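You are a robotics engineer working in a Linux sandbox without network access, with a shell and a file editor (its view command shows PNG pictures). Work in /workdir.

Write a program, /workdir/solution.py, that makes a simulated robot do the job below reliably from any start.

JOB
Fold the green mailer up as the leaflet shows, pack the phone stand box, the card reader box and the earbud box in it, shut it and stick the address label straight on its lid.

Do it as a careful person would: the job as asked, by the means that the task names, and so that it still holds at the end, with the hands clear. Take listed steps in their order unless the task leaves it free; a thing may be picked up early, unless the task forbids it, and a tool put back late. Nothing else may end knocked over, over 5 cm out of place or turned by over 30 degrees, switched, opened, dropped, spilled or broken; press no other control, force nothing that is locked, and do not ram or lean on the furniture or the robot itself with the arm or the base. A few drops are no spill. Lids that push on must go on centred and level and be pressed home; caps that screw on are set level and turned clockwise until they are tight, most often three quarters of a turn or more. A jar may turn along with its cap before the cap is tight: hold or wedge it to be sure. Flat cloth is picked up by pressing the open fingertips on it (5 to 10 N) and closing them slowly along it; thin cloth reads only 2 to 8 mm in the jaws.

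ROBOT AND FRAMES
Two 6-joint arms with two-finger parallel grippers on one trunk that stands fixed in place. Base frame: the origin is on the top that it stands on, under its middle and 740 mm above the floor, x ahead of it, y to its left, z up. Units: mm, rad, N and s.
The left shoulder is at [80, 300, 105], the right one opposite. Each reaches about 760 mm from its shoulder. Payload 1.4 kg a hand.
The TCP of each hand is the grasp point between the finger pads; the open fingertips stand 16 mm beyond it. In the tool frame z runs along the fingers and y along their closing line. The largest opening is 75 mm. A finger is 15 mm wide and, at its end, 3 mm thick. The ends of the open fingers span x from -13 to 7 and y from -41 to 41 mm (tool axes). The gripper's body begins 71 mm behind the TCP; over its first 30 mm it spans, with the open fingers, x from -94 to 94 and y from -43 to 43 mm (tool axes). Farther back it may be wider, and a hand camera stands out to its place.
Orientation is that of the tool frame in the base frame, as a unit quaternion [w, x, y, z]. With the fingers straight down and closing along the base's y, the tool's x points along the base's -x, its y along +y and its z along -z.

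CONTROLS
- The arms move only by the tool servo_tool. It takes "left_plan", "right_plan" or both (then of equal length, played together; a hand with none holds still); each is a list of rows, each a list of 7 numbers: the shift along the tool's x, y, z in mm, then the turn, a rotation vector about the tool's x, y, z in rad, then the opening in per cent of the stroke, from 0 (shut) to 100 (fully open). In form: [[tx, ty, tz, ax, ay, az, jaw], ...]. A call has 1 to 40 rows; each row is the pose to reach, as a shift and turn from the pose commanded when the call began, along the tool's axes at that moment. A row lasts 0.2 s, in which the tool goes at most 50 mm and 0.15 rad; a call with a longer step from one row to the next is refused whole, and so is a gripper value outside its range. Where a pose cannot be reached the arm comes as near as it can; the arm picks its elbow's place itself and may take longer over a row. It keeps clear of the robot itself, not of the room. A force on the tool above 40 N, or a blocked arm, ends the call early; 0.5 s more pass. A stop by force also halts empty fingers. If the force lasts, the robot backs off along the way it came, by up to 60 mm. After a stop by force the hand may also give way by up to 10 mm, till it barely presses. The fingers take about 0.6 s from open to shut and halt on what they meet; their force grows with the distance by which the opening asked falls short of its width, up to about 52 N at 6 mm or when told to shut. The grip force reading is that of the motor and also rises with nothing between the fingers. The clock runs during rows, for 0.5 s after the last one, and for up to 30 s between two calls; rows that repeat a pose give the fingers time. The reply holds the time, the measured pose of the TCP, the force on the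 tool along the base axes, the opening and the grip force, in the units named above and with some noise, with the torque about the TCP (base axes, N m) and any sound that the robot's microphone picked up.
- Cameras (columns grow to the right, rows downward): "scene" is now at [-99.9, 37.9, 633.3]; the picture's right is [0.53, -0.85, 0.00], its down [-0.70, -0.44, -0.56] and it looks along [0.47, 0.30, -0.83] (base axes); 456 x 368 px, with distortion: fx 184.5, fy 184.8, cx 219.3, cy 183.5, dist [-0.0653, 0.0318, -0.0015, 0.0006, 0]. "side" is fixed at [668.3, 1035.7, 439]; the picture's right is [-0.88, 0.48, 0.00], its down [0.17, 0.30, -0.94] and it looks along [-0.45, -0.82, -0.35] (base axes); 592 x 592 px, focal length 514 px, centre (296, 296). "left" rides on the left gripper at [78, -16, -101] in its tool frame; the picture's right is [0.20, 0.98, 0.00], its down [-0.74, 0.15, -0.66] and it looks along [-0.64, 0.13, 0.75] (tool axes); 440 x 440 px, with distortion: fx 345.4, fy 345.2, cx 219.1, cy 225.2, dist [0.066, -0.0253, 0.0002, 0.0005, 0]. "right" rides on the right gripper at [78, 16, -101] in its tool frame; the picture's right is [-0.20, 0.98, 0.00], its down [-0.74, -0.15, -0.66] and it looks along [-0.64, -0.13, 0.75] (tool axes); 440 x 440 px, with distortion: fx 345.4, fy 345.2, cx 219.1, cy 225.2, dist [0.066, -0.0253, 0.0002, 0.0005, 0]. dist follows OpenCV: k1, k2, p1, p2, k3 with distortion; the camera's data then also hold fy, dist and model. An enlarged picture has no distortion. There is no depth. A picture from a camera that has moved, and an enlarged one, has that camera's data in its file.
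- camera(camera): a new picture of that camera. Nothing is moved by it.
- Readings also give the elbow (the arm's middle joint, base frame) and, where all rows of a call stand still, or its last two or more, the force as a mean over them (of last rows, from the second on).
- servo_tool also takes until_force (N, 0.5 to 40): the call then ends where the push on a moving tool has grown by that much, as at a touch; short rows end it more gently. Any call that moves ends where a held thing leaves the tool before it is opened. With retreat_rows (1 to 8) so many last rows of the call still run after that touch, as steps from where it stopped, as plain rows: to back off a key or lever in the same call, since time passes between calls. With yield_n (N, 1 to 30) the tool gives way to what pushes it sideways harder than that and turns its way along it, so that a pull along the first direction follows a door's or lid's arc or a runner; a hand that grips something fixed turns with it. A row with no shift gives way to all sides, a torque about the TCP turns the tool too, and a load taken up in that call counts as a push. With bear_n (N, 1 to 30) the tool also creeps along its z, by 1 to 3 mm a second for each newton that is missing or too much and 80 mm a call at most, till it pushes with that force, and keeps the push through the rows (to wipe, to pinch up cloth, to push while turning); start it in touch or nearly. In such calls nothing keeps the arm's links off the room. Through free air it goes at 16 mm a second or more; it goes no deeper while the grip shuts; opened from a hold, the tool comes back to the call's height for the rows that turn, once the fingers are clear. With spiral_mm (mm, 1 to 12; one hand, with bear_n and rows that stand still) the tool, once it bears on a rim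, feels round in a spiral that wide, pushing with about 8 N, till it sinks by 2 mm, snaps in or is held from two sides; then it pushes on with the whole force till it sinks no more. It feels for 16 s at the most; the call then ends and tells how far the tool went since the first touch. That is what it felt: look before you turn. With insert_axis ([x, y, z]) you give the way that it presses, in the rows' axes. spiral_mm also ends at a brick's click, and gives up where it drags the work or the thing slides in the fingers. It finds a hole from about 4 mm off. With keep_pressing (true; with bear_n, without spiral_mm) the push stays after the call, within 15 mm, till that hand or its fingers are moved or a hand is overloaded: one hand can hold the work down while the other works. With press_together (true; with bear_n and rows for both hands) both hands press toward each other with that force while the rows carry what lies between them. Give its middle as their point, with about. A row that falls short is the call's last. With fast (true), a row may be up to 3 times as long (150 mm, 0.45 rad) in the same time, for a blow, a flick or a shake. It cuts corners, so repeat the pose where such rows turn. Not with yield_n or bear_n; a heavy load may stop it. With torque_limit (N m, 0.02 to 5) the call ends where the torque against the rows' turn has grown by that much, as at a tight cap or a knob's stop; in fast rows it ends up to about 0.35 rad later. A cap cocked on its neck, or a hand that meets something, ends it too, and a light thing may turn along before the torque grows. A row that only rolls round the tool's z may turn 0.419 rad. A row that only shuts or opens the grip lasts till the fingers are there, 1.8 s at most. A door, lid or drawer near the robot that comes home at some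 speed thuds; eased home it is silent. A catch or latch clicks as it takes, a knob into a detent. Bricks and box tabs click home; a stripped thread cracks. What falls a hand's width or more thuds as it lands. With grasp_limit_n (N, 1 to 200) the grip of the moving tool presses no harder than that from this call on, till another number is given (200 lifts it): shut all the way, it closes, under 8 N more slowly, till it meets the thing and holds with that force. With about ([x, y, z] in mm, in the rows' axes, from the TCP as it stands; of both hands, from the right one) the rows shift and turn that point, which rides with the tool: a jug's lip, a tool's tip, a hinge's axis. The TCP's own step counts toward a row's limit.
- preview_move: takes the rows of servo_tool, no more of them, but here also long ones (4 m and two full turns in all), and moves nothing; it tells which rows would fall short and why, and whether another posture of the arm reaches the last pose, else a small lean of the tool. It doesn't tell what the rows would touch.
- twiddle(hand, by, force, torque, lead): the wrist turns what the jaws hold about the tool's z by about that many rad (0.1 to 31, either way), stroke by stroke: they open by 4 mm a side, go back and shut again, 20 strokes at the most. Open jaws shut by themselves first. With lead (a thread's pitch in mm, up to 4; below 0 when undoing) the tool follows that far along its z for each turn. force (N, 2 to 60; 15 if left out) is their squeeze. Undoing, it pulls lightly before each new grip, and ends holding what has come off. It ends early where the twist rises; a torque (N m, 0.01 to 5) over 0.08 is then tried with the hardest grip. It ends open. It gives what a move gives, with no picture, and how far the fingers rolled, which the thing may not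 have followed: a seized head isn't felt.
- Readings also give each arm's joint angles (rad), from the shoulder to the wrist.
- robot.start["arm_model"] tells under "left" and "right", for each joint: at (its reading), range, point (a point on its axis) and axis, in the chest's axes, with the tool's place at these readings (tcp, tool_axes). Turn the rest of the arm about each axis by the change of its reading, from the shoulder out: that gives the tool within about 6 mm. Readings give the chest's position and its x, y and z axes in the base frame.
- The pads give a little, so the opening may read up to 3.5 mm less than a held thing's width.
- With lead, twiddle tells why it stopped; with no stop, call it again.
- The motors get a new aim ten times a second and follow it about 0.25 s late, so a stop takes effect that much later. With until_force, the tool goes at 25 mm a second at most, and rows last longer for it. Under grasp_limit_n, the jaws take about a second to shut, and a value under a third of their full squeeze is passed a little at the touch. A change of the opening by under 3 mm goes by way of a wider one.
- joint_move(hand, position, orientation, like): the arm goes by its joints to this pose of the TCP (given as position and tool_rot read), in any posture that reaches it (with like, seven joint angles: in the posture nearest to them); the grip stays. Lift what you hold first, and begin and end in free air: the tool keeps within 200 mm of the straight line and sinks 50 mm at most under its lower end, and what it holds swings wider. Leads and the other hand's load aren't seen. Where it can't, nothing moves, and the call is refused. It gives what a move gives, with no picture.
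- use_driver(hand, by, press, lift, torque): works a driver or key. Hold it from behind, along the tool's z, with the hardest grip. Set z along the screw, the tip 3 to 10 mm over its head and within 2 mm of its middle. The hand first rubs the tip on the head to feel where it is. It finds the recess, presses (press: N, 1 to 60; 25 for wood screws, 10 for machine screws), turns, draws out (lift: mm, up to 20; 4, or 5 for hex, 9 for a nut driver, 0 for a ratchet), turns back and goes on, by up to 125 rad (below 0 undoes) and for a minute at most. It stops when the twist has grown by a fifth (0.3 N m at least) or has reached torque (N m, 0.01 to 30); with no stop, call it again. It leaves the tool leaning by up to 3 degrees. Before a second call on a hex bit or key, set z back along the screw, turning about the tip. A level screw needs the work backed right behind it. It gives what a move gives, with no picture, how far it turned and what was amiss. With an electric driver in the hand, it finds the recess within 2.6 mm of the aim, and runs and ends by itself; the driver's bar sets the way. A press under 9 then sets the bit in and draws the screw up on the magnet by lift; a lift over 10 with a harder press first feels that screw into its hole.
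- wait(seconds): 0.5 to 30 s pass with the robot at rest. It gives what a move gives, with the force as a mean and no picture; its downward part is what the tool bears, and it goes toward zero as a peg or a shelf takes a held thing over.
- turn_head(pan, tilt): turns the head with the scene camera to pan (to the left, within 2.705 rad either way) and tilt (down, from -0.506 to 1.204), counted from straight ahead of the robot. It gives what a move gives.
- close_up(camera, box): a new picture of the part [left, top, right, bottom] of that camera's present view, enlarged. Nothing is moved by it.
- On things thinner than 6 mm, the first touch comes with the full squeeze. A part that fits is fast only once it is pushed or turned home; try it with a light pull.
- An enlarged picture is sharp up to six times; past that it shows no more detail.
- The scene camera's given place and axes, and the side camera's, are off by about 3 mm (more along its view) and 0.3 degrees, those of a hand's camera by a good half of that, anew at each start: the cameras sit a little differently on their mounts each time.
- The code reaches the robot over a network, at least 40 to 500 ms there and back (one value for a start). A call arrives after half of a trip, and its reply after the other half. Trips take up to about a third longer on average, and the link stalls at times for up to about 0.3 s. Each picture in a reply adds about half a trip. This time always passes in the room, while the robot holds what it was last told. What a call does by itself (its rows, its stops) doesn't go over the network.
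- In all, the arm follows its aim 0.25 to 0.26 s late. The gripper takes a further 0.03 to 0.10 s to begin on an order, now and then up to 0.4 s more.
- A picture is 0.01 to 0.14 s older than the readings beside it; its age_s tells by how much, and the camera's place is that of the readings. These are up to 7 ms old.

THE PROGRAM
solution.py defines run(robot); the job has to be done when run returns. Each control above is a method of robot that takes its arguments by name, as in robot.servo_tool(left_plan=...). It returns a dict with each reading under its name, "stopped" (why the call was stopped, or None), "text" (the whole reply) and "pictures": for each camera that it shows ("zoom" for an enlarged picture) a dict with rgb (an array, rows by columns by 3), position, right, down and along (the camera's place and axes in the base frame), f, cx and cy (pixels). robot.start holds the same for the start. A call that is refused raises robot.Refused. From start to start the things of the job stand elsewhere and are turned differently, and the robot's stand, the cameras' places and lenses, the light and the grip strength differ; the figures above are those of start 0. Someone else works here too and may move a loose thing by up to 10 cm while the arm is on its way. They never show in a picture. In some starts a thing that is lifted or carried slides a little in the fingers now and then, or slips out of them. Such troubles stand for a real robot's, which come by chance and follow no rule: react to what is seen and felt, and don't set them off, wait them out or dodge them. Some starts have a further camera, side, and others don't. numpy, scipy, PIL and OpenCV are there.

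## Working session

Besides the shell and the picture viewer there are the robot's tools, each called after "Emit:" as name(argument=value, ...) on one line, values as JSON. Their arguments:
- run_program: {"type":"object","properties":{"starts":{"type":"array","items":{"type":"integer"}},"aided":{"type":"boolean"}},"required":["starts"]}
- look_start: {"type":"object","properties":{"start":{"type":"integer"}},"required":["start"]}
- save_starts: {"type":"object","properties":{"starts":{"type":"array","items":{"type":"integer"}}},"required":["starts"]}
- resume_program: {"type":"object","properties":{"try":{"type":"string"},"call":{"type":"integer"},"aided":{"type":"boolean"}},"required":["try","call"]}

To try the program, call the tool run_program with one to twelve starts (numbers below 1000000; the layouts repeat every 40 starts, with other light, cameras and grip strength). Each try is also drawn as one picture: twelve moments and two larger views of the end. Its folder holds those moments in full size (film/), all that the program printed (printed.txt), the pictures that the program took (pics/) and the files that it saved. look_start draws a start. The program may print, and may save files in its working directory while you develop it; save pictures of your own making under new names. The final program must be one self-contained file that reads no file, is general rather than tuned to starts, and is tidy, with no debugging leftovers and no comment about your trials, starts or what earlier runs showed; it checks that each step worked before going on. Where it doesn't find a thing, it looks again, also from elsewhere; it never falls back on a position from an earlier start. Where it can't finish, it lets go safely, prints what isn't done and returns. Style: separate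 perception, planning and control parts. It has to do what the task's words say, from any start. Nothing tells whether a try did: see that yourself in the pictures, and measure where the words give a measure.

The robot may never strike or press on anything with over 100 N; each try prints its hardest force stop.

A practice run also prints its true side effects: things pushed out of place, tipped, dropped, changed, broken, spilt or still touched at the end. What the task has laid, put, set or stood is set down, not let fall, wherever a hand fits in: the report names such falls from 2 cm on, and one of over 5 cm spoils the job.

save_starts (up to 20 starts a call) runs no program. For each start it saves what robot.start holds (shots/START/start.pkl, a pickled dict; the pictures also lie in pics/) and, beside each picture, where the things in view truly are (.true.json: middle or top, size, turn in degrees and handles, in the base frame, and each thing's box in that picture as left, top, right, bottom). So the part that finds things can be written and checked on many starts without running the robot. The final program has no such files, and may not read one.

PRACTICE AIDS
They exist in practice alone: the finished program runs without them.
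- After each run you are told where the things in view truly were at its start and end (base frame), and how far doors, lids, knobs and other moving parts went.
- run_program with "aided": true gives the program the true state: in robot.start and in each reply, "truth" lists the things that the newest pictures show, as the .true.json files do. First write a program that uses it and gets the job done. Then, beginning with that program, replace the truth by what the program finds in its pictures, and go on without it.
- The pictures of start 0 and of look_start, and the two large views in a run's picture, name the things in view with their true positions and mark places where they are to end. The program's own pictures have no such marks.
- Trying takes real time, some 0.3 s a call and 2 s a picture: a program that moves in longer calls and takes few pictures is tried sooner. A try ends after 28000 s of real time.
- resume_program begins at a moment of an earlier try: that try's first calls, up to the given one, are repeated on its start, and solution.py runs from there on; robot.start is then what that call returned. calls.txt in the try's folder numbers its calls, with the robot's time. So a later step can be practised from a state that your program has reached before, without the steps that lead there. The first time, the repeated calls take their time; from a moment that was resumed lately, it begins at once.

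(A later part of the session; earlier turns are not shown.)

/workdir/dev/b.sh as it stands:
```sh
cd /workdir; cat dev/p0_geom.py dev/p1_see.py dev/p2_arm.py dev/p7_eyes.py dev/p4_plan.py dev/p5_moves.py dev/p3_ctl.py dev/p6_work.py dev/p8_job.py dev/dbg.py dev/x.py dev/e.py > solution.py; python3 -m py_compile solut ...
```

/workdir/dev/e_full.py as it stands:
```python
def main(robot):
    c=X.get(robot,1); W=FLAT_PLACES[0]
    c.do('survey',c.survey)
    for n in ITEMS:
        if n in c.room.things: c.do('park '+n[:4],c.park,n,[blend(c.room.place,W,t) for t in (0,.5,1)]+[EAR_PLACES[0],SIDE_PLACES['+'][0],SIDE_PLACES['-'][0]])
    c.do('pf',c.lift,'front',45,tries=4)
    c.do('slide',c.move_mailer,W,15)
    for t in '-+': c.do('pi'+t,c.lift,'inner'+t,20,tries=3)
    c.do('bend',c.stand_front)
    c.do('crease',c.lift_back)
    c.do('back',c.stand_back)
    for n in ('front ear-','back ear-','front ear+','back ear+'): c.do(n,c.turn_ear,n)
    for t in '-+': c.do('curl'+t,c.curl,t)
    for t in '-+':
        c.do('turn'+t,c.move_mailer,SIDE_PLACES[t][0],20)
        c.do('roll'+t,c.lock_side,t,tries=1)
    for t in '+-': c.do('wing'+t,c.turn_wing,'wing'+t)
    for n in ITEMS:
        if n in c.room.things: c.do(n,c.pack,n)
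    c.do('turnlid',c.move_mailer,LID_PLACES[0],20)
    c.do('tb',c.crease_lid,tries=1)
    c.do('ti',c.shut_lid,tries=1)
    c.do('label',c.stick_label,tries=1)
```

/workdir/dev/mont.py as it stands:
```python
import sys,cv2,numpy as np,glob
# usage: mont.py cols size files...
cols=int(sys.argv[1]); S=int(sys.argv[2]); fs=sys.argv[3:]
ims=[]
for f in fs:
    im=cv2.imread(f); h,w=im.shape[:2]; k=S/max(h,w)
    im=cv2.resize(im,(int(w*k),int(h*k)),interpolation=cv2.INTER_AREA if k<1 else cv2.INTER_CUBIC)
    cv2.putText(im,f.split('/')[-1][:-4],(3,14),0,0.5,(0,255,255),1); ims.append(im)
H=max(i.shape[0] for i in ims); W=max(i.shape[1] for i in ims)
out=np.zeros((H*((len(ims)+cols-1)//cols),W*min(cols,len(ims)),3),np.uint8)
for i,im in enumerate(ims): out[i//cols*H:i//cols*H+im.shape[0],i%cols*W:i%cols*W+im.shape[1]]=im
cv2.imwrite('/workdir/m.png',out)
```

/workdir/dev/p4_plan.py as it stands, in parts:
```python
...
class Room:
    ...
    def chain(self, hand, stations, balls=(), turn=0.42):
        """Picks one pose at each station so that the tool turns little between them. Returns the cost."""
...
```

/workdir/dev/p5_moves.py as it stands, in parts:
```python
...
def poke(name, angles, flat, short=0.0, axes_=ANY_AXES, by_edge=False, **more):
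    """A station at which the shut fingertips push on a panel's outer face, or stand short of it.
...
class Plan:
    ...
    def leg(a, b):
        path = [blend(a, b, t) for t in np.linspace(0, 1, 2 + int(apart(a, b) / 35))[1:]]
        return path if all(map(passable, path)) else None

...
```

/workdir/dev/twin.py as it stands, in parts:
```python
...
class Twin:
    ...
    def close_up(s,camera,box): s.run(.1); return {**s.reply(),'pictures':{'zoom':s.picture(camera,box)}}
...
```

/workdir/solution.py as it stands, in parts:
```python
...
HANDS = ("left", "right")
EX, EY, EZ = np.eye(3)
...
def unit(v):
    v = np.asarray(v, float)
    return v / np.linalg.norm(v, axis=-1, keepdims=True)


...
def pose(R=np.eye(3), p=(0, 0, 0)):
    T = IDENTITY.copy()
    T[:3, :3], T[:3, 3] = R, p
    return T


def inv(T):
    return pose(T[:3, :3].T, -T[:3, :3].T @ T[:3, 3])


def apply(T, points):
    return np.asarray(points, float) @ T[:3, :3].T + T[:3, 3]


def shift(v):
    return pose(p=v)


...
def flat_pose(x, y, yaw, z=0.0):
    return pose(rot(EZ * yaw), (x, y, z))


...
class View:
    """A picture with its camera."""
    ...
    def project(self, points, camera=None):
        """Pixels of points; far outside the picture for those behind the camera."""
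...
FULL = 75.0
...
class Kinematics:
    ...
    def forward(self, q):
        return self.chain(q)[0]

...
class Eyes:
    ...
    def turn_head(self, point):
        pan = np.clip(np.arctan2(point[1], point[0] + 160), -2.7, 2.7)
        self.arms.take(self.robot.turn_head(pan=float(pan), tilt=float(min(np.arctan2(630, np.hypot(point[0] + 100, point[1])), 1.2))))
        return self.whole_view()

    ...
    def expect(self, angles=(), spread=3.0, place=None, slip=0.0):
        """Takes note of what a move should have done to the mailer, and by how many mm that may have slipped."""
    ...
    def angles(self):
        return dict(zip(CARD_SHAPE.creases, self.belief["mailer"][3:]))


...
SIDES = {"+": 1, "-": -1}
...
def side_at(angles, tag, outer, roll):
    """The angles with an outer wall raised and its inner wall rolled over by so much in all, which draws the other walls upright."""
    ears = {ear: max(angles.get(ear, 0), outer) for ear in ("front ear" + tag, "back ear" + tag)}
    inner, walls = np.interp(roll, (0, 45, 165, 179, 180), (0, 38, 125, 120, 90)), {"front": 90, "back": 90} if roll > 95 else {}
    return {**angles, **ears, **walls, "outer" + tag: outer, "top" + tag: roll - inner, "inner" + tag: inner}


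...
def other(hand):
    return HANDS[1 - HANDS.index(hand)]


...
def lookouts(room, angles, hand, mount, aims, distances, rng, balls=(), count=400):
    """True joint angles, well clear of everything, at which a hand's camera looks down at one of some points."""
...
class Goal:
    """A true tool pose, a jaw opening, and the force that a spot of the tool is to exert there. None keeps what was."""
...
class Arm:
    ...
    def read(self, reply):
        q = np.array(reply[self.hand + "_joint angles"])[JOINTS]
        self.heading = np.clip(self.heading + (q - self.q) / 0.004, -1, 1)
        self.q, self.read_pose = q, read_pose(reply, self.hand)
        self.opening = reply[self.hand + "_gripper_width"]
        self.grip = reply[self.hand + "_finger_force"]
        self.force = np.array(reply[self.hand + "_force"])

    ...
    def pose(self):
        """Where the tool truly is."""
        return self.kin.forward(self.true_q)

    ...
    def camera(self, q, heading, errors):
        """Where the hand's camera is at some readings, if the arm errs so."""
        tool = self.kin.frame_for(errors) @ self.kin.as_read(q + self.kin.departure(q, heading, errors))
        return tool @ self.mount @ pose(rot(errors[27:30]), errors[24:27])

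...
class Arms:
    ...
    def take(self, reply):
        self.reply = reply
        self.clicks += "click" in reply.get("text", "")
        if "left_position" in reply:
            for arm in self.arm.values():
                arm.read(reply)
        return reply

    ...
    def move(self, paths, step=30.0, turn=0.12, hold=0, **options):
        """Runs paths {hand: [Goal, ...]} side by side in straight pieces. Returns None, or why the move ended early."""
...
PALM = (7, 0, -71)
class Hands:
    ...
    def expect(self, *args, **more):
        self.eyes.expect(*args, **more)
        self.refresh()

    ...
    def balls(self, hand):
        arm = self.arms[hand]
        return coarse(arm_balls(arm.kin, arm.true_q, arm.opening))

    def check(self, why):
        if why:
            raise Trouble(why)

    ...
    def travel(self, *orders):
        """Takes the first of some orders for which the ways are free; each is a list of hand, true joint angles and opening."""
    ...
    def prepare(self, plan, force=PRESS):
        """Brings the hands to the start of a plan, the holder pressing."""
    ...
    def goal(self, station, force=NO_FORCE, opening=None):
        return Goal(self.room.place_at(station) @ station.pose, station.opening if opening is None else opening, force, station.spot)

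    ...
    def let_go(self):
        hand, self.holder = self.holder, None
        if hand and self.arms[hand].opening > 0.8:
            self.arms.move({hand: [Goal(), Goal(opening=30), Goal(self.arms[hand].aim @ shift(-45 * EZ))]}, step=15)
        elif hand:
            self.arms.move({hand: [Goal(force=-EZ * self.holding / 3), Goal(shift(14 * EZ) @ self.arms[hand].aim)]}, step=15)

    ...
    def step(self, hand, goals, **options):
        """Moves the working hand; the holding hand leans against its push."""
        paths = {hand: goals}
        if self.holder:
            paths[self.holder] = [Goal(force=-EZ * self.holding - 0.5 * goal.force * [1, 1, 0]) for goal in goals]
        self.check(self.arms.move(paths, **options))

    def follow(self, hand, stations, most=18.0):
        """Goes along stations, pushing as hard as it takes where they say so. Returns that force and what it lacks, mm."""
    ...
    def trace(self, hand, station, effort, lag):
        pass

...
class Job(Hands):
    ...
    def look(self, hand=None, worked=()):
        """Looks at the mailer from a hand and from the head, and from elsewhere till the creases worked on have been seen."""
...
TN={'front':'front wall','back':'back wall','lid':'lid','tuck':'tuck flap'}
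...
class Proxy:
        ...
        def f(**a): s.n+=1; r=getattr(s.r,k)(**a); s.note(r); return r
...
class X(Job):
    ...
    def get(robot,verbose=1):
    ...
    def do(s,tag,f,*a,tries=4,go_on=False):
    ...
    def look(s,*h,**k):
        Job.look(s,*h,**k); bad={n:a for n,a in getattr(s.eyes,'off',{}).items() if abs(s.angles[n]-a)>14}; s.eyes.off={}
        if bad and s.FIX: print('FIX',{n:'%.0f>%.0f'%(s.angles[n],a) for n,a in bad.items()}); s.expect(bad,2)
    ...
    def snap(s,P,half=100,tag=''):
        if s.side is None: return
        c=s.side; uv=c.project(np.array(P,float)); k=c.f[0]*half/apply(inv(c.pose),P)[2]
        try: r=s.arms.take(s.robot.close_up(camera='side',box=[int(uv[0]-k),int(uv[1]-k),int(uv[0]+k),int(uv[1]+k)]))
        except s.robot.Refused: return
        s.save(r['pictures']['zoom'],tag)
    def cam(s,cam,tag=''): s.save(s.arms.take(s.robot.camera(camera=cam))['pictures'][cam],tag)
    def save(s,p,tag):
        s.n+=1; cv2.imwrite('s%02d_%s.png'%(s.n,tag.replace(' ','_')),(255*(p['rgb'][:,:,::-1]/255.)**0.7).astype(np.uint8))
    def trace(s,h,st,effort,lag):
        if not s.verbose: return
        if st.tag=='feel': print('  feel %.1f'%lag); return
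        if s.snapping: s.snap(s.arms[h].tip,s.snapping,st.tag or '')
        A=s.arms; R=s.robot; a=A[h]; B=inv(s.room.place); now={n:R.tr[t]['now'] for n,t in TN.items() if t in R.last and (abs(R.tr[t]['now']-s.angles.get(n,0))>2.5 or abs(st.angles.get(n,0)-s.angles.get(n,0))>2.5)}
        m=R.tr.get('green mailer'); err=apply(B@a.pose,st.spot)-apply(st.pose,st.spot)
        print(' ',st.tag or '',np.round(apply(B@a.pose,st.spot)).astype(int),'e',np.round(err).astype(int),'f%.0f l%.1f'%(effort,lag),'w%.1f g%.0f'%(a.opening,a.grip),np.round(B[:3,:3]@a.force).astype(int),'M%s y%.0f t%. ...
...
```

```bash
cd /workdir; cp dev/e.py dev/e_full.py; cat > dev/e.py <<'E'
def xroll(self, plan, tag):
    hand, arm, (*rolling, squeeze, press, loose, off) = plan.hand, self.arms[plan.hand], plan.stations
    self.snapping=False
    self.prepare(plan)
    self.follow(hand, rolling[:3], 5)
    if not self.holding:
        down = plan.holder[0]
        self.holding = down.press
        self.check(self.arms.move({self.holder: [self.goal(down, -share * down.press * EZ, 0) for share in (0.5, 1)]}, step=5, turn=0.06, hold=2))
    self.follow(hand, rolling[3:], 12)
    self.step(hand, [self.goal(squeeze), Goal(opening=0)], step=4, hold=3, grasp_limit_n=14)
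    self.trace(hand, squeeze, 0, 0)
    R=self.robot; s=SIDES[tag]; H=other(hand); M=self.room.place
    def zoom(cam,P,half,name):
        c=View(self.arms.take(R.camera(camera=cam))['pictures'][cam]); uv=c.project(np.array(P,float)); k=c.f[0]*half/apply(inv(c.pose),P)[2]
        try: r=self.arms.take(R.close_up(camera=cam,box=[int(uv[0]-k),int(uv[1]-k),int(uv[0]+k),int(uv[1]+k)])); self.save(r['pictures']['zoom'],name)
        except R.Refused as e: print('refused',cam,uv,k)
    def full(name):
        self.arms.take(R.camera(camera='scene'))
        print('STATE',name,'call',R.n,' '.join('%s=%s'%(n,R.tr[t]['now']) for n,t in TN.items() if t in R.last),'w%.1f'%arm.opening,np.round(arm.force))
        for n in ('outer','top','inner'):
            t=R.tr[TN[n+tag]]; print('    ',n,np.round(apply(inv(M),t['pivot']),1),np.round(apply(inv(M),t['centre']),1),TN[n+tag] in R.last)
    self.eyes.turn_head(apply(M,(0,s*95,30))); full('squeezed')
    T = shift(-16 * EZ) @ self.goal(squeeze).pose
    self.step(hand, [Goal(T, 13)], step=3, hold=2)
    for force in (22,30,36,50,66):
        if force < 40: T = shift(EZ * (apply(arm.pose, PALM) - apply(T, PALM))) @ T
        why = self.arms.move({hand: [Goal(T, 13, force=-force * EZ, spot=PALM)]}, hold=4, grasp_limit_n=12)
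        self.trace(hand, squeeze, force, 0)
    full('pressed')
    zoom('scene',apply(M,(0,s*95,35)),100,'head'); self.snap(apply(M,(0,s*100,50)),90,'side'); self.cam(H,'holder'); self.cam(hand,'worker')
    self.let_go(); full('free'); self.trace(hand, squeeze, force, 0)
    A=side_at(self.angles,tag,90,180); self.angles=A
    for aim,want in (((-32,s*97,3),(-10,-s*40,100)),((32,s*97,3),(40,-s*40,100)),((-58,s*99,64),(-160,s*60,130))):
        aim=apply(M,aim); want=unit(apply(M,want)-aim)
        q=np.vstack([lookouts(self.room, A, H, self.arms[H].mount, [aim], (150, 300), self.rng, [self.balls(hand)]) for _ in range(4)])
        if not len(q): print('no look'); continue
        C=(self.arms[H].kin.forward(q)@self.arms[H].mount)[:,:3,3]; o=np.argsort(-unit(C-aim)@want)[:6]
        try: self.travel(*[[(H,q[i],FULL)] for i in o])
        except Trouble as e: print(e); continue
        print('cam at',np.round(apply(inv(M),(self.arms[H].pose@self.arms[H].mount)[:3,3])))
        self.cam(H,'view'); zoom(H,aim,35,'zoom'); full('view')
    for force,jaw in ((66,0),(66,20),(90,13),(90,0)):
        why=self.arms.move({hand: [Goal(T, jaw, force=-force * EZ, spot=PALM)]}, hold=5, grasp_limit_n=25); print(why and why[:60]); full('f%d j%d'%(force,jaw))
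    raise Exception('end')
X.roll=xroll
def main(robot):
    c=X.get(robot,1)
    c.arms.move({h:[Goal(shift(70*EZ)@c.arms[h].aim)] for h in HANDS},step=10)
    c.expect({'back':55,'outer+':11,'inner+':62,'front ear+':57,'back ear+':35,'front':85},3,flat_pose(287,60,np.radians(-30)),slip=2); c.look()
    for k in range(3):
        if c.angles['back ear+']<68: c.do('again%d'%k,c.turn_ear,'back ear+',tries=2,go_on=True)
    c.do('roll-',c.lock_side,'-',tries=1)
E
sh dev/b.sh; python3 -c "import ast;ast.parse(open('solution.py').read())"
```

```text
(no output)
```

Emit:
resume_program(try="058_start25", call=501, aided=true)

```text
start 25: the program ran to its end; ended at 1161 s after 99 calls; force stops 5, the hardest at 51 N; side effects: order left side is still touched; order left inner is still touched; order left roll is still touched; picture: runs/073_start25/film.png
truly, at the start (base frame, mm): green mailer middle [312.0, 292.0, 2.0], turned 55.0 degrees; phone stand box middle [265.0, -29.0, 9.0], turned -42.0 degrees; green mailer inside top [309.0, 295.0, 3.0], turned 55.0 degrees; card reader box middle [85.0, 73.0, 9.0], turned 162.0 degrees; earbud box middle [311.0, -148.0, 10.0], turned -135.0 degrees; address label middle [118.0, 618.0, 75.0], turned 120.0 degrees; green mailer front wall middle [389.0, 239.0, 2.0], turned to 0.0 degrees (shut 90.0, open 0.0); green mailer right front ear middle [461.0, 344.0, 2.0], turned to -0.0 degrees (shut 90.0, open 0.0); green mailer right outer wall middle [390.0, 404.0, 2.0], turned to 0.0 degrees (shut 90.0, open 0.0); green mailer right wall top middle [411.0, 433.0, 2.0], turned to 0.0 degrees (shut 90.0, open 0.0); green mailer right inner wall middle [431.0, 462.0, 2.0], turned to 0.0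 degrees (shut 90.0, open 0.0); green mailer back wall middle [235.0, 346.0, 2.0], turned to -0.0 degrees (shut 90.0, open 0.0); green mailer right back ear middle [309.0, 450.0, 2.0], turned to 0.0 degrees (shut 90.0, open 0.0); green mailer left front ear middle [316.0, 135.0, 2.0], turned to -0.0 degrees (shut 90.0, open 0.0); green mailer left outer wall middle [235.0, 181.0, 2.0], turned to 0.0 degrees (shut 90.0, open 0.0); green mailer left wall top middle [214.0, 151.0, 2.0], turned to 0.0 degrees (shut 90.0, open 0.0)
truly, at the end (base frame, mm): green mailer middle [315.0, 68.0, 2.0], turned -121.0 degrees; phone stand box middle [273.0, 644.0, 9.0], turned 44.0 degrees; earbud box middle [369.0, 717.0, 10.0], turned -45.0 degrees; address label middle [118.0, 618.0, 75.0], turned 120.0 degrees; green mailer left inner wall middle [366.0, 151.0, 37.0], turned to 110.4 degrees (shut 90.0, open 0.0); green mailer left outer wall middle [369.0, 156.0, 34.0], turned to 90.3 degrees (shut 90.0, open 0.0); green mailer left back ear middle [400.0, 134.0, 36.0], turned to 89.9 degrees (shut 90.0, open 0.0); green mailer left wall top middle [367.0, 153.0, 68.0], turned to 69.6 degrees (shut 90.0, open 0.0); green mailer left front ear middle [336.0, 173.0, 35.0], turned to 89.9 degrees (shut 90.0, open 0.0); green mailer left lid wing middle [442.0, 127.0, 126.0], turned to -1.4 degrees (shut 90.0, open 0.0); green mailer tuck flap middle [391.0, 22.0, 214.0], turned to -0.0 degrees (shut 90.0, open 0.0); green mailer back wall middle [371.0, 34.0, 34.0], turned to 83.2 degrees (shut 90.0, open 0.0); green mailer lid middle [381.0, 28.0, 126.0], turned to -0.8 degrees (shut 90.0, open 0.0); green mailer front wall middle [260.0, 102.0, 34.0], turned to 85.1 degrees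 (shut 90.0, open 0.0); green mailer right lid wing middle [321.0, -71.0, 126.0], turned to 0.5 degrees (shut 90.0, open 0.0); green mailer right back ear middle [294.0, -41.0, 36.0], turned to 80.3 degrees (shut 90.0, open 0.0)
truly, parts that move: green mailer front wall turns from 90 (shut) to 0 (open) degrees: 0 at the start, 0 to 89.5 on the way, 85.1 at the end; green mailer right front ear turns from 90 (shut) to 0 (open) degrees: -0 at the start, -0 to 56.9 on the way, 56.2 at the end; green mailer right outer wall turns from 90 (shut) to 0 (open) degrees: 0 at the start, 0 to 11.9 on the way, 11.1 at the end; green mailer right wall top turns from 90 (shut) to 0 (open) degrees: 0 at the start, 0 to 2.2 on the way, 2.2 at the end; green mailer right inner wall turns from 90 (shut) to 0 (open) degrees: 0 at the start, 0 to 62 on the way, 61.4 at the end; green mailer back wall turns from 90 (shut) to 0 (open) degrees: -0 at the start, -0 to 83.2 on the way, 83.2 at the end; green mailer right back ear turns from 90 (shut) to 0 (open) degrees: 0 at the start, 0 to 138 on the way, 80.3 at the end; green mailer left front ear turns from 90 (shut) to 0 (open) degrees: -0 at the start, -0 to 90 on the way, 89.9 at the end
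Exception('end')
```

```bash
cd /workdir; grep -A70 'hold \[-[45]' runs/073_start25/log.txt | tail -n +14 | cut -c1-330 | grep -v '^     outer' | head -50; ls runs/073_start25/s*.png
```

```text
   [-24 -69  72] e [ 0 -2 -1] f5 l-0.9 w47.6 g1 [ 1 -1  4] M[-2 -3] y-0 t0 fe+=56 fe-=90 be-=90 outer-=90 top-=18 inner-=82
   [-24 -71  60] e [ 0 -4 -1] f5 l-2.8 w41.3 g0 [-4 -3  3] M[-2 -3] y-0 t0 fe+=56 fe-=90 be-=90 outer-=90 top-=17 inner-=102
   [-27 -74  52] e [-3 -4  1] f4 l-1.7 w34.3 g1 [-3 -1  3] M[-2 -3] y-0 t0 fe+=56 outer+=7 fe-=90 be-=90 outer-=90 top-=15 inner-=118
   [-27 -82  45] e [-3 -5  2] f3 l-3.5 w25.7 g0 [-2 -1  4] M[-3 -2] y-1 t0 fe+=56 outer+=6 fe-=90 be-=90 outer-=90 top-=14 inner-=135 wing-=-2
   [-27 -89  42] e [-3 -3  4] f1 l-1.9 w23.3 g0 [-3  2  1] M[-4 -3] y-1 t0 fe+=56 outer+=7 fe-=90 be-=90 outer-=90 top-=26 inner-=130 wing-=-2
   [-27 -89  42] e [-3 -3  4] f1 l-1.9 w16.8 g1 [ 1 -1  0] M[-3 -2] y-0 t0 fe+=56 outer+=7 fe-=90 be-=90 outer-=90 top-=34 inner-=130 wing-=-2
   [-27 -89  41] e [-3 -3  3] f0 l-2.4 w17.4 g2 [ 2 -1  3] M[-3 -2] y-0 t0 fe+=56 outer+=6 fe-=90 be-=90 outer-=90 top-=34 inner-=130 wing-=-3
   [-27 -89  41] e [-3 -3  3] f0 l-2.6 w17.4 g2 [2 0 4] M[-3 -2] y-0 t0 fe+=56 outer+=6 fe-=90 be-=90 outer-=90 top-=33 inner-=130 wing-=-3
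  squeeze [-29 -94  40] e [-5  0  6] f0 l0.0 w14.0 g10 [ 6 -1  8] M[-4 -3] y-1 t0 fe+=56 outer+=6 fe-=90 be-=90 outer-=90 top-=40 inner-=129 wing-=-3
STATE squeezed call 571 front ear+=56.2 back ear+=80.5 outer+=6.3 top+=2.2 inner+=61.5 front ear-=90.0 back ear-=90.1 outer-=90.4 top-=43.5 inner-=127.2 w13.0 [-4.  4.  4.]
     top [  -6.5 -105.4   67. ] [  -6.6 -103.2   69. ] True
     inner [  -5.8 -100.5   71. ] [ -6.1 -96.   40. ] True
  squeeze [-24 -96  22] e [  0  -2 -13] f22 l0.0 w13.1 g3 [-3  2  4] M[-3 -2] y-0 t0 fe+=56 outer+=6 fe-=90 be-=90 outer-=90 top-=51 inner-=124
  squeeze [-22 -95  16] e [  2  -1 -18] f30 l0.0 w12.8 g1 [ 1  1 19] M[-4 -3] y-0 t0 fe+=56 outer+=7 fe-=90 be-=90 outer-=90 top-=57 inner-=118
  squeeze [-21 -96  13] e [  3  -2 -22] f36 l0.0 w12.6 g0 [12  3 32] M[-4 -2] y-1 t0 fe+=56 outer+=7 fe-=90 be-=90 outer-=90 top-=70 inner-=107
  squeeze [-27 -96  20] e [ -3  -2 -14] f50 l0.0 w13.0 g1 [ 5  2 16] M[-4 -2] y-1 t0 fe+=56 fe-=90 be-=90 outer-=90 top-=70 inner-=107
  squeeze [-29 -95  21] e [ -5  -1 -13] f66 l0.0 w13.1 g1 [ 6  0 17] M[-5 -2] y-1 t0 fe+=56 fe-=90 be-=90 outer-=90 top-=70 inner-=107
STATE pressed call 579 front ear+=56.2 back ear+=80.3 outer+=8.7 top+=2.2 inner+=61.4 front ear-=89.6 back ear-=89.6 outer-=89.8 top-=69.6 inner-=107.0 w13.1 [-5.  3. 17.]
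     top [  -8.7 -105.6   67. ] [  -7.9 -102.8   68. ] True
     inner [ -8.6 -99.7  69. ] [ -8.7 -97.5  37. ] True
STATE free call 586 front ear+=56.2 back ear+=80.3 outer+=11.1 top+=2.2 inner+=61.4 wing+=0.5 front ear-=89.5 back ear-=89.5 outer-=89.7 top-=69.5 inner-=107.1 w13.0 [-5.  4. 15.]
     top [  -9.6 -106.1   67. ] [  -9.3 -102.5   68. ] True
     inner [ -8.6 -99.7  69. ] [ -8.7 -97.5  37. ] True
  squeeze [-32 -95  23] e [ -8  -1 -11] f66 l0.0 w13.0 g1 [ 6 -1 15] M[-7 -2] y-1 t0 fe+=56 fe-=90 be-=90 outer-=90 top-=70 inner-=107
no look
no look
cam at [ 21. 118. 272.]
STATE view call 592 front=85.4 back=83.1 lid=-0.9 tuck=-0.0 back ear+=80.3 wing+=0.5 front ear-=89.5 back ear-=89.6 outer-=89.7 top-=69.5 inner-=107.1 wing-=-1.4 w13.0 [-3.  1. 12.]
     top [  -9.6 -106.1   67. ] [ -10.2 -102.9   68. ] True
     inner [ -9.9 -99.4  69. ] [ -9.5 -98.   37. ] True
stopped in row 6 (left hand): the force on the tool passed i
STATE f66 j0 call 594 front=85.4 back=83.1 lid=-0.9 tuck=-0.0 back ear+=80.3 wing+=0.5 front ear-=89.9 back ear-=89.9 outer-=90.3 top-=69.5 inner-=110.6 wing-=-1.4 w8.5 [-8.  3. 20.]
     top [ -11.4 -104.8   67. ] [ -11.2 -101.2   68. ] True
     inner [-10.4 -98.5  69. ] [-10.4 -98.5  37. ] True
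None
STATE f66 j20 call 596 front=85.3 back=83.2 lid=-0.9 tuck=-0.0 back ear+=80.3 wing+=0.5 front ear-=89.6 back ear-=89.5 outer-=89.8 top-=70.1 inner-=108.5 wing-=-1.4 w20.0 [-4.  0. 38.]
     top [ -10.8 -107.9   66. ] [ -11.4 -104.8   68. ] True
     inner [ -10.7 -102.1   69. ] [-10.8 -99.8  37. ] True
stopped in row 3 (left hand): the force on the tool passed i
STATE f90 j13 call 598 front=85.1 back=83.1 lid=-0.8 tuck=-0.0 front ear+=56.2 wing+=0.5 front ear-=89.6 back ear-=89.6 outer-=89.8 top-=69.5 inner-=109.0 wing-=-1.4 w13.4 [-1.  1. 10.]
     top [ -13.2 -105.8   67. ] [ -12.9 -102.2   68. ] True
     inner [-13.5 -99.1  69. ] [-12.6 -98.6  37. ] True
stopped in row 7 (left hand): the force on the tool passed i
STATE f90 j0 call 600 front=85.1 back=83.2 lid=-0.8 tuck=-0.0 back ear+=80.3 wing+=0.5 front ear-=89.9 back ear-=89.9 outer-=90.3 top-=69.6 inner-=110.4 wing-=-1.4 w9.0 [-8.  4. 23.]
     top [ -12.8 -104.4   67. ] [ -12.5 -100.8   68. ] True
     inner [-11.8 -98.1  69. ] [-12.6 -98.6  37. ] True
Traceback (most recent call last):
  File "solution.py", line 2831, in attempt
    return step(*args)
  File "solution.py", line 3059, in lock_side
runs/073_start25/s24_head.png
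runs/073_start25/s25_side.png
runs/073_start25/s26_holder.png
runs/073_start25/s27_worker.png
runs/073_start25/s28_view.png
runs/073_start25/s29_zoom.png
```

```bash
cd /workdir; python3 dev/mont.py 3 520 runs/073_start25/s2[4-9]*.png
```

```text
(no output)
```

View /workdir/m.png

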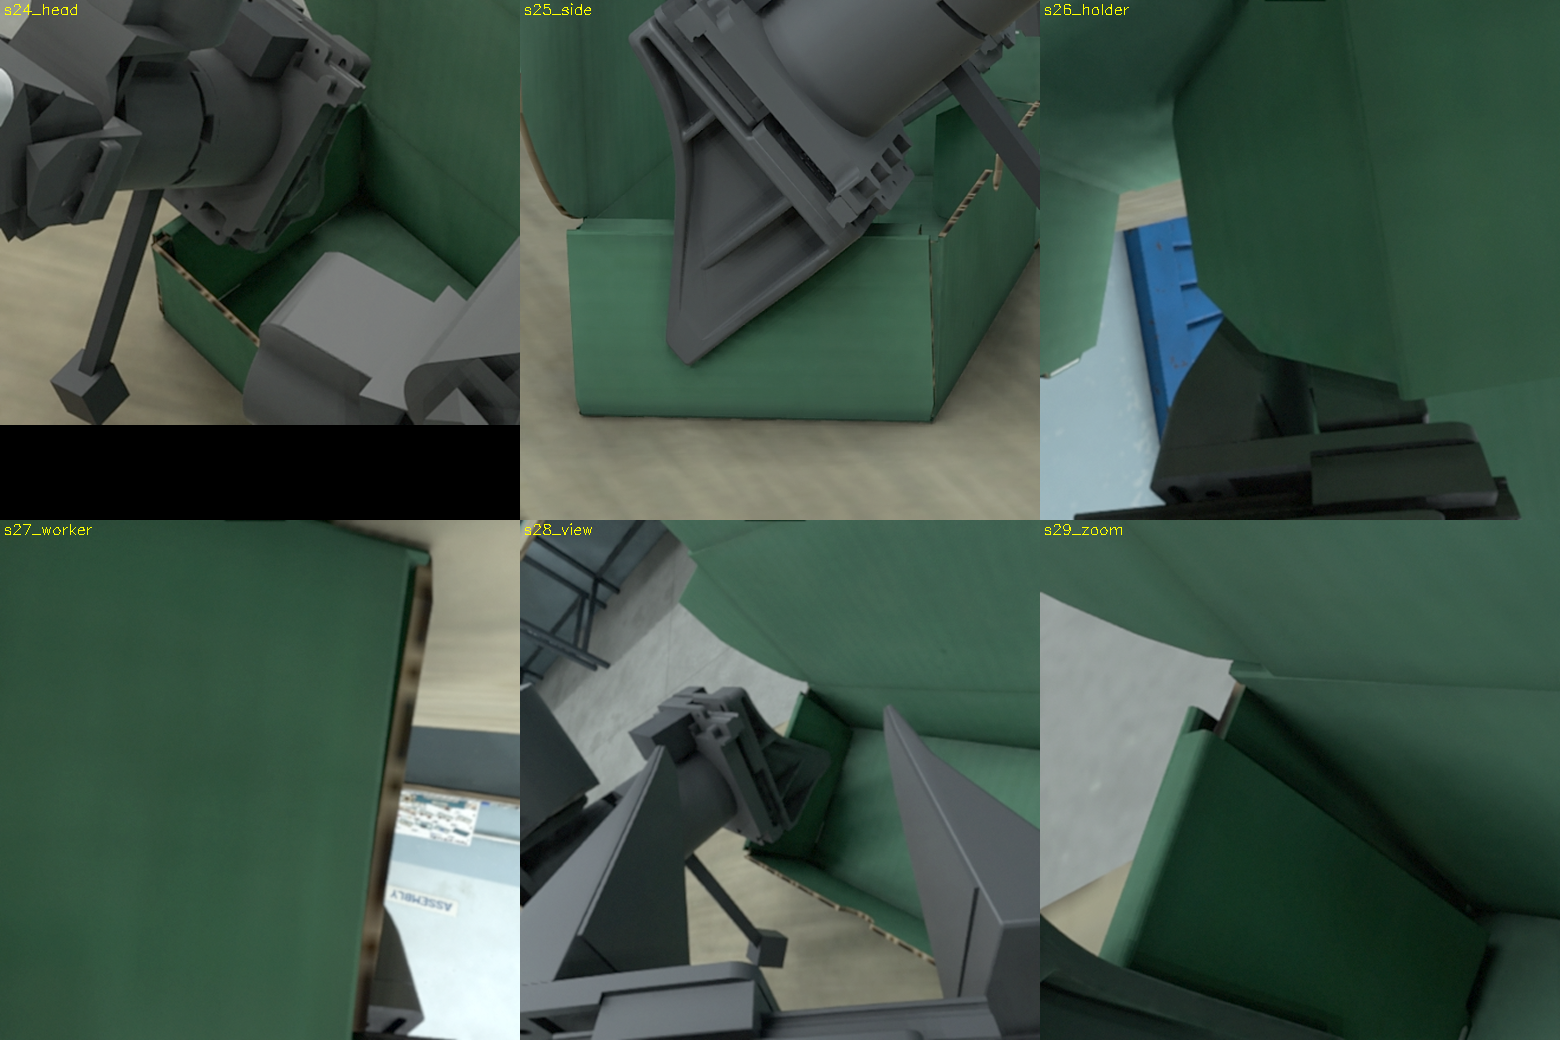

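```bash
cd /workdir; sed -n '1,60p;205,255p;300,420p' dev/p5_moves.py
```

```text
# ----------------------------------------------------------------------------
# Planning, part 3: the folds as stations in the mailer's frame
# ----------------------------------------------------------------------------

SIDES = {"+": 1, "-": -1}
OVERFOLD = 151.0
PRESS = 25.0  # N with which the card is held on the table
BITE = 17.0  # how far from a free edge a panel is pushed
# Flaps that are first lifted by a pinch: their length, and the places along the crease where an edge can be had.
FLAPS = {"front": (65.0, (-75, -50, -25, 25, 50, 75)), "inner+": (65.5, (0,)), "inner-": (65.5, (0,))}


def opposite(tag):
    return "-" if tag == "+" else "+"


def rest_after(angle):
    """Where a crease comes to rest after it has been bent to an angle for a moment."""
    return 5 + max(angle - 17, 0) / 1.8


def outward(name):
    """The way from a flat panel's crease to its free edge."""
    return np.cross(EZ, PANELS[name].axis)


def bearing_of(v):
    return np.degrees(np.arctan2(v[1], v[0]))


def face(name, angles, flat):
    """Where a flat place on a panel's outer face lies at these angles, and the way into the card there."""
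    T = panel_poses(np.eye(4), angles)[name]
    return apply(T, (flat[0], flat[1], 0)), T[:3, 2]


def moved(poses, by):
    """The poses shifted by a vector, or each by its own."""
    poses = poses.copy()
    poses[:, :3, 3] += by
    return poses


def wall_at(angles, wall, angle):
    """The angles with a wall folded. Far over, the floor's corners bend its ears back."""
    back = -np.interp(angle, (118, 128, 149, 158), (0, 22, 45, 71))
    return {**angles, wall: angle, **{f"{wall} ear{tag}": min(back, angles.get(f"{wall} ear{tag}", 0)) for tag in SIDES}}


def side_at(angles, tag, outer, roll):
    """The angles with an outer wall raised and its inner wall rolled over by so much in all, which draws the other walls upright."""
    ears = {ear: max(angles.get(ear, 0), outer) for ear in ("front ear" + tag, "back ear" + tag)}
    inner, walls = np.interp(roll, (0, 45, 165, 179, 180), (0, 38, 125, 120, 90)), {"front": 90, "back": 90} if roll > 95 else {}
    return {**angles, **ears, **walls, "outer" + tag: outer, "top" + tag: roll - inner, "inner" + tag: inner}


def poke(name, angles, flat, short=0.0, axes_=ANY_AXES, by_edge=False, **more):
    """A station at which the shut fingertips push on a panel's outer face, or stand short of it.
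def tuck_in(angles, side):
    """One fingertip bends the tuck flap in. The other comes to bear on the lid, and takes it down once the flap is in the box."""
    lean, y = grid(np.radians(np.arange(-48, 49, 8)), (-40, -20, 0, 20, 40))
    first = angles.get("lid", 0), angles.get("tuck", 0)

    def at(lid, tuck, slope=None, opening=None, short=0.0, by="tuck", **more):
        shape = {**angles, "lid": lid, "tuck": tuck}
        (point, push), (rear, down) = face("tuck", shape, (-287, 0)), face("lid", shape, (-210, 0))
        across = unit(point - rear) if slope is None else rot(EY * np.radians(slope)) @ EX
        opening = np.linalg.norm(point - rear) if opening is None else opening
        turned = np.array([rot(across * a) @ axes(np.cross(EY, across), y=side * across) for a in lean])
        finger, point, push = (side, point, push) if by == "tuck" else (-side, rear, down)
        poses = moved(touching(turned, point - short * push, push, opening, finger), np.outer(y, EY))
        return Station(poses, opening, shape, touch=("tuck", "lid"), grip=("tuck", "lid") if tuck > 80 else (),
                       spot=tip_corners(opening, finger).mean(0), keep=True, **more)

    stations = [at(*first, -10, 74, short=18, bias=3 * lean ** 2 + np.abs(y) / 40, tag="near")]
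    stations[0].keep = False
    stations += [at(max(lid, first[0]), max(tuck, first[1]), -10, opening, tag="bend") for lid, tuck, opening in (
        (*first, 74), (5, 72, 72), (12, 88, 66), (20, 104, 56))]
    stations += [at(max(lid, first[0]), tuck, tag="bend") for lid, tuck in ((28, 116), (42, 119), (54, 121), (63, 121), (71, 121))]
    stations += [at(73, 108, 22, 58, by="lid", tag="free"), at(76, 103, 6, 70, by="lid", tag="free"), at(83, 97, 4, 70, by="lid", tag="free")]
    return stations + [at(90, 90, 4, 70, by="lid", tag="shut"), at(90, 90, 4, 70, short=45, by="lid", tag="off")]


LABEL_BEND = (0, 15.3, 0)  # the label's overhang bends about this line along its x


def carry_label(angles, source, targets):
    """Takes the label by a corner of its overhang, peels it off and lays it at one of some poses, all in the mailer's frame.

    The fingers lie in the plane of the overhang, bent up. The far edge droops and sticks first, so they come down in an arc round that."""
    bearing, flip, up, lay, target = grid(np.arange(-100, 101, 10), (90, -90), np.radians((0, 12, 24, 36, 48, 60, 70, 78)), np.radians((12, 24, 36)), np.arange(len(targets)))
    grips, targets = poses_at(tool_axes(bearing - 90, 0, flip), np.array([34, 35, 0]), (1, 0, TIP)), np.array(targets)[target]
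    taken, laid = (T @ np.array([turn_about(LABEL_BEND, EX * a) for a in turns]) @ grips for T, turns in ((source, up), (targets, lay)))
    under = moved(taken, np.outer(np.sin(up), 4 * source[:3, 1] - 19.7 * EZ) + EZ)
    length, back = LABEL_BEND[1] + LABEL.size[1] / 2, -laid[:, :3, 2]
    bias = (bearing / 70) ** 2 + (up - 0.35) ** 2 + 2 * lay + target * 0.1

    def lowered(height):
        return moved(laid, (height + 1) * EZ - (length - np.sqrt(length ** 2 - np.clip(height - 10, 0, 45) ** 2)) * targets[:, :3, 1])

    stations = [Station(moved(under, 28 * source[:3, 1] + 5 * EZ), 32.0, angles, bias=bias, tag="above")]
    stations += [Station(poses, opening, angles, grip=("label", "lid"), keep=True, tag=tag) for poses, opening, tag in (
        (under, 32.0, "under"), (taken, 0.0, "take"), (moved(taken, 40 * EZ), 0.0, "peel"), (moved(taken, 90 * EZ), 0.0, "peel"),
        *((lowered(height), 0.0, "lay") for height in (90, 55, 45, 35, 20, 0)),
        (moved(laid, 5 * EZ), 10.0, "open"), (moved(laid, 5 * EZ + 28 * back), 10.0, "off"), (moved(laid, 25 * EZ + 50 * back), 10.0, "off"))]
    stations[5].swing = np.inf
    return stations




HOLD_AXES = all_axes((90, 77, 64, 51, 40))[::2]


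def drag(room, angles, name, by):
    """Draws a box over the table by a shift, with the shut fingertips on its top."""
    box, back = room.things[name], inv(room.place)
    poses = touching(HOLD_AXES, apply(back @ box.pose, box.size[2] * EZ), -EZ)
    first = Station(moved(poses, 25 * EZ), 0.0, angles, touch=(name,), bias=3 * (1 + poses[:, 2, 2]), tag="above")
    ways = np.linspace((0, 0, 0), by, 2 + int(np.linalg.norm(by) / 50))
    return [first] + [first.like(moved(poses, back[:3, :3] @ way), things={name: Box(shift(way) @ box.pose, box.size)}) for way in (*ways, by + 25 * EZ)]


def shove(room, angles, side, path):
    """Pushes the feeder through some places, with both open fingertips on one of its four sides."""
    tilt, dip, flip = grid(np.radians((-30, -15, 0, 15, 30)), (20, 35, 50, 62, 74, 85), (0, 180))
    turned = np.array([rot(EX * a) for a in tilt]) @ tool_axes(0, dip, flip)
    poses, stations = touching(turned, np.array([-FEEDER[side % 2] / 2, 0, 30]), EX, FULL), []
    for place, short in ((path[0], 20), *((place, 0) for place in path), (path[-1], 20)):
        T = inv(room.place) @ place @ flat_pose(0, 0, side * np.pi / 2)
        stations.append(Station(T @ moved(poses, -short * EX), FULL, angles, touch=("feeder",), push=None if short else T[:3, 0],
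                                bias=3 * tilt ** 2 + (dip / 60) ** 2, keep=bool(stations)))
        stations[-1].things = feeder_solids(place)
    return stations


def shove_path(place, side, distance, drift, turn):
    """The places that the feeder passes when pushed on a side: it may drift sideways, and turn by so many rad a mm."""
    count, face = 1 + int(distance / 35), rot(EZ * side * np.pi / 2)
    step = pose(rot(EZ * turn * distance / count), face @ rot(EZ * turn * distance / count / 2) @ [1, drift, 0] * distance / count)
    return [place @ np.linalg.matrix_power(step, i) for i in range(count + 1)]


def hold_down(room, places, during, under="floor"):
    """Presses a panel down with the shut fingers at one of some places, the first being liked best, during another hand's stations."""
    places = [xy for xy in places if room.inland(apply(room.place, (*xy, 0))) > 8]
    if not places:
        return None
    height = face("lid", during[-1].angles, (-190, 0))[0][2] if under == "lid" else CARD + room.filled
    poses = np.vstack([touching(HOLD_AXES, np.array([x, y, height]), -EZ) for x, y in places])
    bias = 3 * (1 + poses[:, 2, 2]) + np.repeat(np.arange(len(places)), len(HOLD_AXES)) * 0.5
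    picked = sorted({0, *np.linspace(len(during) // 2, len(during) - 1, 4).astype(int)})
    stations = []
    for each in (during[i] for i in picked[::-1]):
        T = panel_poses(np.eye(4), each.angles)["back" if under == "back" else "floor"]
        stations.append(Station(T @ poses, 0.0, each.angles, touch=(under, "outer+", "outer-", "table"),
                                bias=0.0 if stations else bias, keep=bool(stations), tag="down", press=PRESS))
        stations[-1].place = each.place
    return stations + [stations[-1].like(moved(poses, 14 * EZ), tag="near")]


def hold_ear(angles, name, during):
    """Takes a back ear from above and presses it on the floor, so that the back wall is upright during another hand's stations."""
    s, (lean, flip) = SIDES[name[-1]], grid(np.radians(np.arange(-10, 81, 10)), (1, -1))
    grips = poses_at(np.array([rot(-s * EZ * a) @ axes(EX, y=EZ * f) for a, f in zip(lean, flip)]), np.array([-98, s * 136, CARD / 2]), (1, 0, TIP))
    upright = {"back": 91, name: np.clip(angles[name], 75, 100)}

    def at(shape, opening=CARD, out=0, **more):
        poses = panel_poses(np.eye(4), shape)[name] @ moved(grips, -out * grips[:, :3, 2])
        return Station(poses, opening, shape, touch=("back",), grip=(name,), keep=True, **more)

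    stations = [at({**each.angles, **upright}, tag="down", press=20) for each in during[::-4]]
    stations[0].keep, stations[0].bias = False, (lean - 0.5) ** 2
    return stations + [at(angles, tag="grip"), at(angles, 30, tag="astride"), at(angles, 30, 45, tag="near")]


def places(*each, sides=(1,)):
    return [flat_pose(x, y * side, np.radians(yaw) * side) for x, y, yaw in each for side in sides]


# Places for the mailer at which the arms' joints allow a move; some come with their mirror images.
BOTH = (1, -1)
FLAT_PLACES = places((355, 20, -20), (345, 35, -25), (320, 20, -20), (355, 80, -20), sides=BOTH) + places((310, 0, 0))
BACK_PLACES = places((365, -80, -20), (345, -110, -25), (335, -60, -80), (320, -80, -90), (365, -90, 0), sides=BOTH)
EAR_PLACES = places((310, 0, 0), (335, 0, 0)) + places((320, 20, -20), sides=BOTH)
SIDE_PLACES = {tag: places((310, 0, 170), (300, -30, 180), (340, 0, 160), (300, -30, -160), (280, 0, 140), (300, 70, 152), sides=[-s]) for tag, s in SIDES.items()}
WING_PLACES = {tag: places((300, 0, 0), (300, 70, 0), (290, 90, 180), (280, -95, 150), (290, 60, -30), sides=[-s]) for tag, s in SIDES.items()}
PACK_PLACES = places((280, 0, -140), (290, 50, -100), (300, 90, -50), sides=BOTH)
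LID_PLACES = places((290, -90, -150), (325, -80, -130), (345, 80, -30), (290, -110, 0), sides=BOTH)
WORK_PLACES = [FLAT_PLACES[0], EAR_PLACES[0], SIDE_PLACES["+"][0], SIDE_PLACES["-"][0]]
ANY_PLACES = places(*itertools.product((250, 300, 350), (-100, -35, 35, 100), range(0, 360, 30)))


class Plan:
    """Which hand works along which stations, and where the other holds the mailer."""

    def __init__(self, cost, hand, stations, holder=None):
        self.cost, self.hand, self.stations, self.holder = cost, hand, stations, holder


def other(hand):
    return HANDS[1 - HANDS.index(hand)]


def side_of(room, hand):
    """On which side of the mailer a hand works when the arms do not cross."""
    return np.sign(room.kins[hand].side * room.place[1, 1])


def plan_move(room, variants, holds=None):
    """The best of some variants of a move, each a list of stations, with either hand; None if there is none.

    holds(stations) gives the stations of the hand that keeps the mailer still meanwhile."""
    found = []
    for hand in HANDS:
        for stations in variants(side_of(room, hand)):
            cost = room.chain(hand, stations)
            if np.isfinite(cost):
                found.append(Plan(cost, hand, stations))
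    best = None
    for plan in sorted(found, key=lambda p: p.cost)[:5]:
        if best is not None and plan.cost > best.cost - 0.5:
            break
        if holds is not None:
            plan.holder = holds(plan.stations, side_of(room, plan.hand))
            plan.cost += 0.5 * room.chain(other(plan.hand), plan.holder, [room.sweep(plan.hand, plan.stations)]) if plan.holder else np.inf
        if plan.cost < (np.inf if best is None else best.cost):
            best = plan
    return best
```

```bash
cd /workdir; python3 - <<'E'
s=open('dev/e.py').read()
a=s.index("    self.eyes.turn_head(apply(M,(0,s*95,30)))"); b=s.index("    raise Exception('end')")
new='''    self.eyes.turn_head(apply(M,(0,s*95,30))); full('squeezed')
    G=self.goal(down, -down.press * EZ, 0); X_=M[:3,0]
    def back():
        self.arms.take(R.camera(camera=H)); print('   back',R.tr['back wall']['now'],'back wall' in R.last,np.round(M[:3,:3].T@self.arms[H].force))
    back()
    for f in (4,8,12):
        self.arms.move({H:[Goal(G.pose,0,-28*EZ+f*X_,G.spot)],hand:[Goal(force=-f*X_)]},hold=3); back(); full('pull%d'%f)
    T = shift(-16 * EZ) @ self.goal(squeeze).pose
    self.arms.move({hand:[Goal(T, 13)]}, step=3, hold=2)
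    for force in (22,30,36,50):
        if force < 40: T = shift(EZ * (apply(arm.pose, PALM) - apply(T, PALM))) @ T
        why = self.arms.move({hand: [Goal(T, 13, force=-force * EZ-6*X_, spot=PALM)]}, hold=4, grasp_limit_n=12); back(); full('press%d'%force)
    self.arms.move({hand: [Goal(T, 0, force=-25 * EZ, spot=PALM)]}, hold=6, grasp_limit_n=200); back(); full('clamp')
    self.let_go(); back(); full('free')
    A=side_at(self.angles,tag,90,180); self.angles=A
    for y in (70,50,90,30):
        st=[poke('front',{**A,'front':85},(112,y),short=20), poke('front',{**A,'front':85},(112,y),keep=True), poke('front',{**A,'front':91},(112,y),keep=True)]
        cost=self.room.chain(H,st,[self.balls(hand)]); print(y,cost)
        if np.isfinite(cost): break
    self.travel([self.leg(H,st[0])]); full('near')
    for f in (0,3,6,9):
        self.arms.move({H:[self.goal(st[2],-f*X_)]},step=5,hold=3); full('front%d'%f)
        if R.tr['front wall']['now']>89.5: break
    for force,jaw in ((50,0),(66,13),(66,0),(66,20),(80,13)):
        why=self.arms.move({hand: [Goal(T, jaw, force=-force * EZ, spot=PALM)]}, hold=5, grasp_limit_n=25); print(why and why[:60]); back(); full('f%d j%d'%(force,jaw))
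    self.snap(apply(M,(0,s*100,50)),90,'side'); self.cam(H,'holder')
'''
s=s[:a]+new+s[b:]
a=s.index("        for n in ('outer','top','inner'):"); b=s.index("    self.eyes.turn_head(apply")
s=s[:a]+s[b:]
s=s.replace("for n,t in TN.items() if t in R.last),'w","for n,t in TN.items() if t in R.last and (n[-1] not in '+-' or n[-1]==tag) and n[:4] not in ('wing','tuck')),'w")
open('dev/e.py','w').write(s)
E
sh dev/b.sh; python3 -c "import ast;ast.parse(open('solution.py').read())"; sed -n '60,72p' dev/p5_moves.py; grep -n "def chain" -A8 dev/p4_plan.py
```

```text
    """A station at which the shut fingertips push on a panel's outer face, or stand short of it.

    By a free edge, fingers that would not get under the panel push on that edge with their flank."""
    point, push = face(name, angles, flat)
    poses, fits = touching(axes_, point, push), axes_[:, :, 2] @ push > (-0.5 if push[2] > 0.4 else -0.2)
    if by_edge:
        edge, tip = face(name, angles, flat + BITE * outward(name)[:2])[0], tip_corners(0, 0)
        along, hinge = unit(edge - point), unit(np.cross(edge - point, push))
        flank = tip + (np.vstack([finger_points(0, side)[1] for side in (1, -1)]) - tip) * np.clip(edge[2] - 4, 6, BITE) / 21
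        ahead = np.einsum("nij,ni->nj", axes_, np.cross(axes_[:, :, 2], hinge))
        low, high = (corners[(ahead @ corners.T).argmax(1)] for corners in (tip, flank))
        ridge = np.einsum("nij,nj->ni", axes_, low - high)
        slope = np.degrees(np.arctan2(-ridge @ push, -ridge @ along))
309:    def chain(self, hand, stations, balls=(), turn=0.42):
310-        """Picks one pose at each station so that the tool turns little between them. Returns the cost."""
311-        trail, which, total, q = [], None, None, None
312-        for before, station in zip([None] + stations, stations):
313-            if before is None:
314-                which, origin = np.arange(len(station.poses)), None
315-                total, q = self.rate(hand, station, which, balls)
316-            elif station.keep:
317-                cost, q_now = self.rate(hand, station, which, balls)
```

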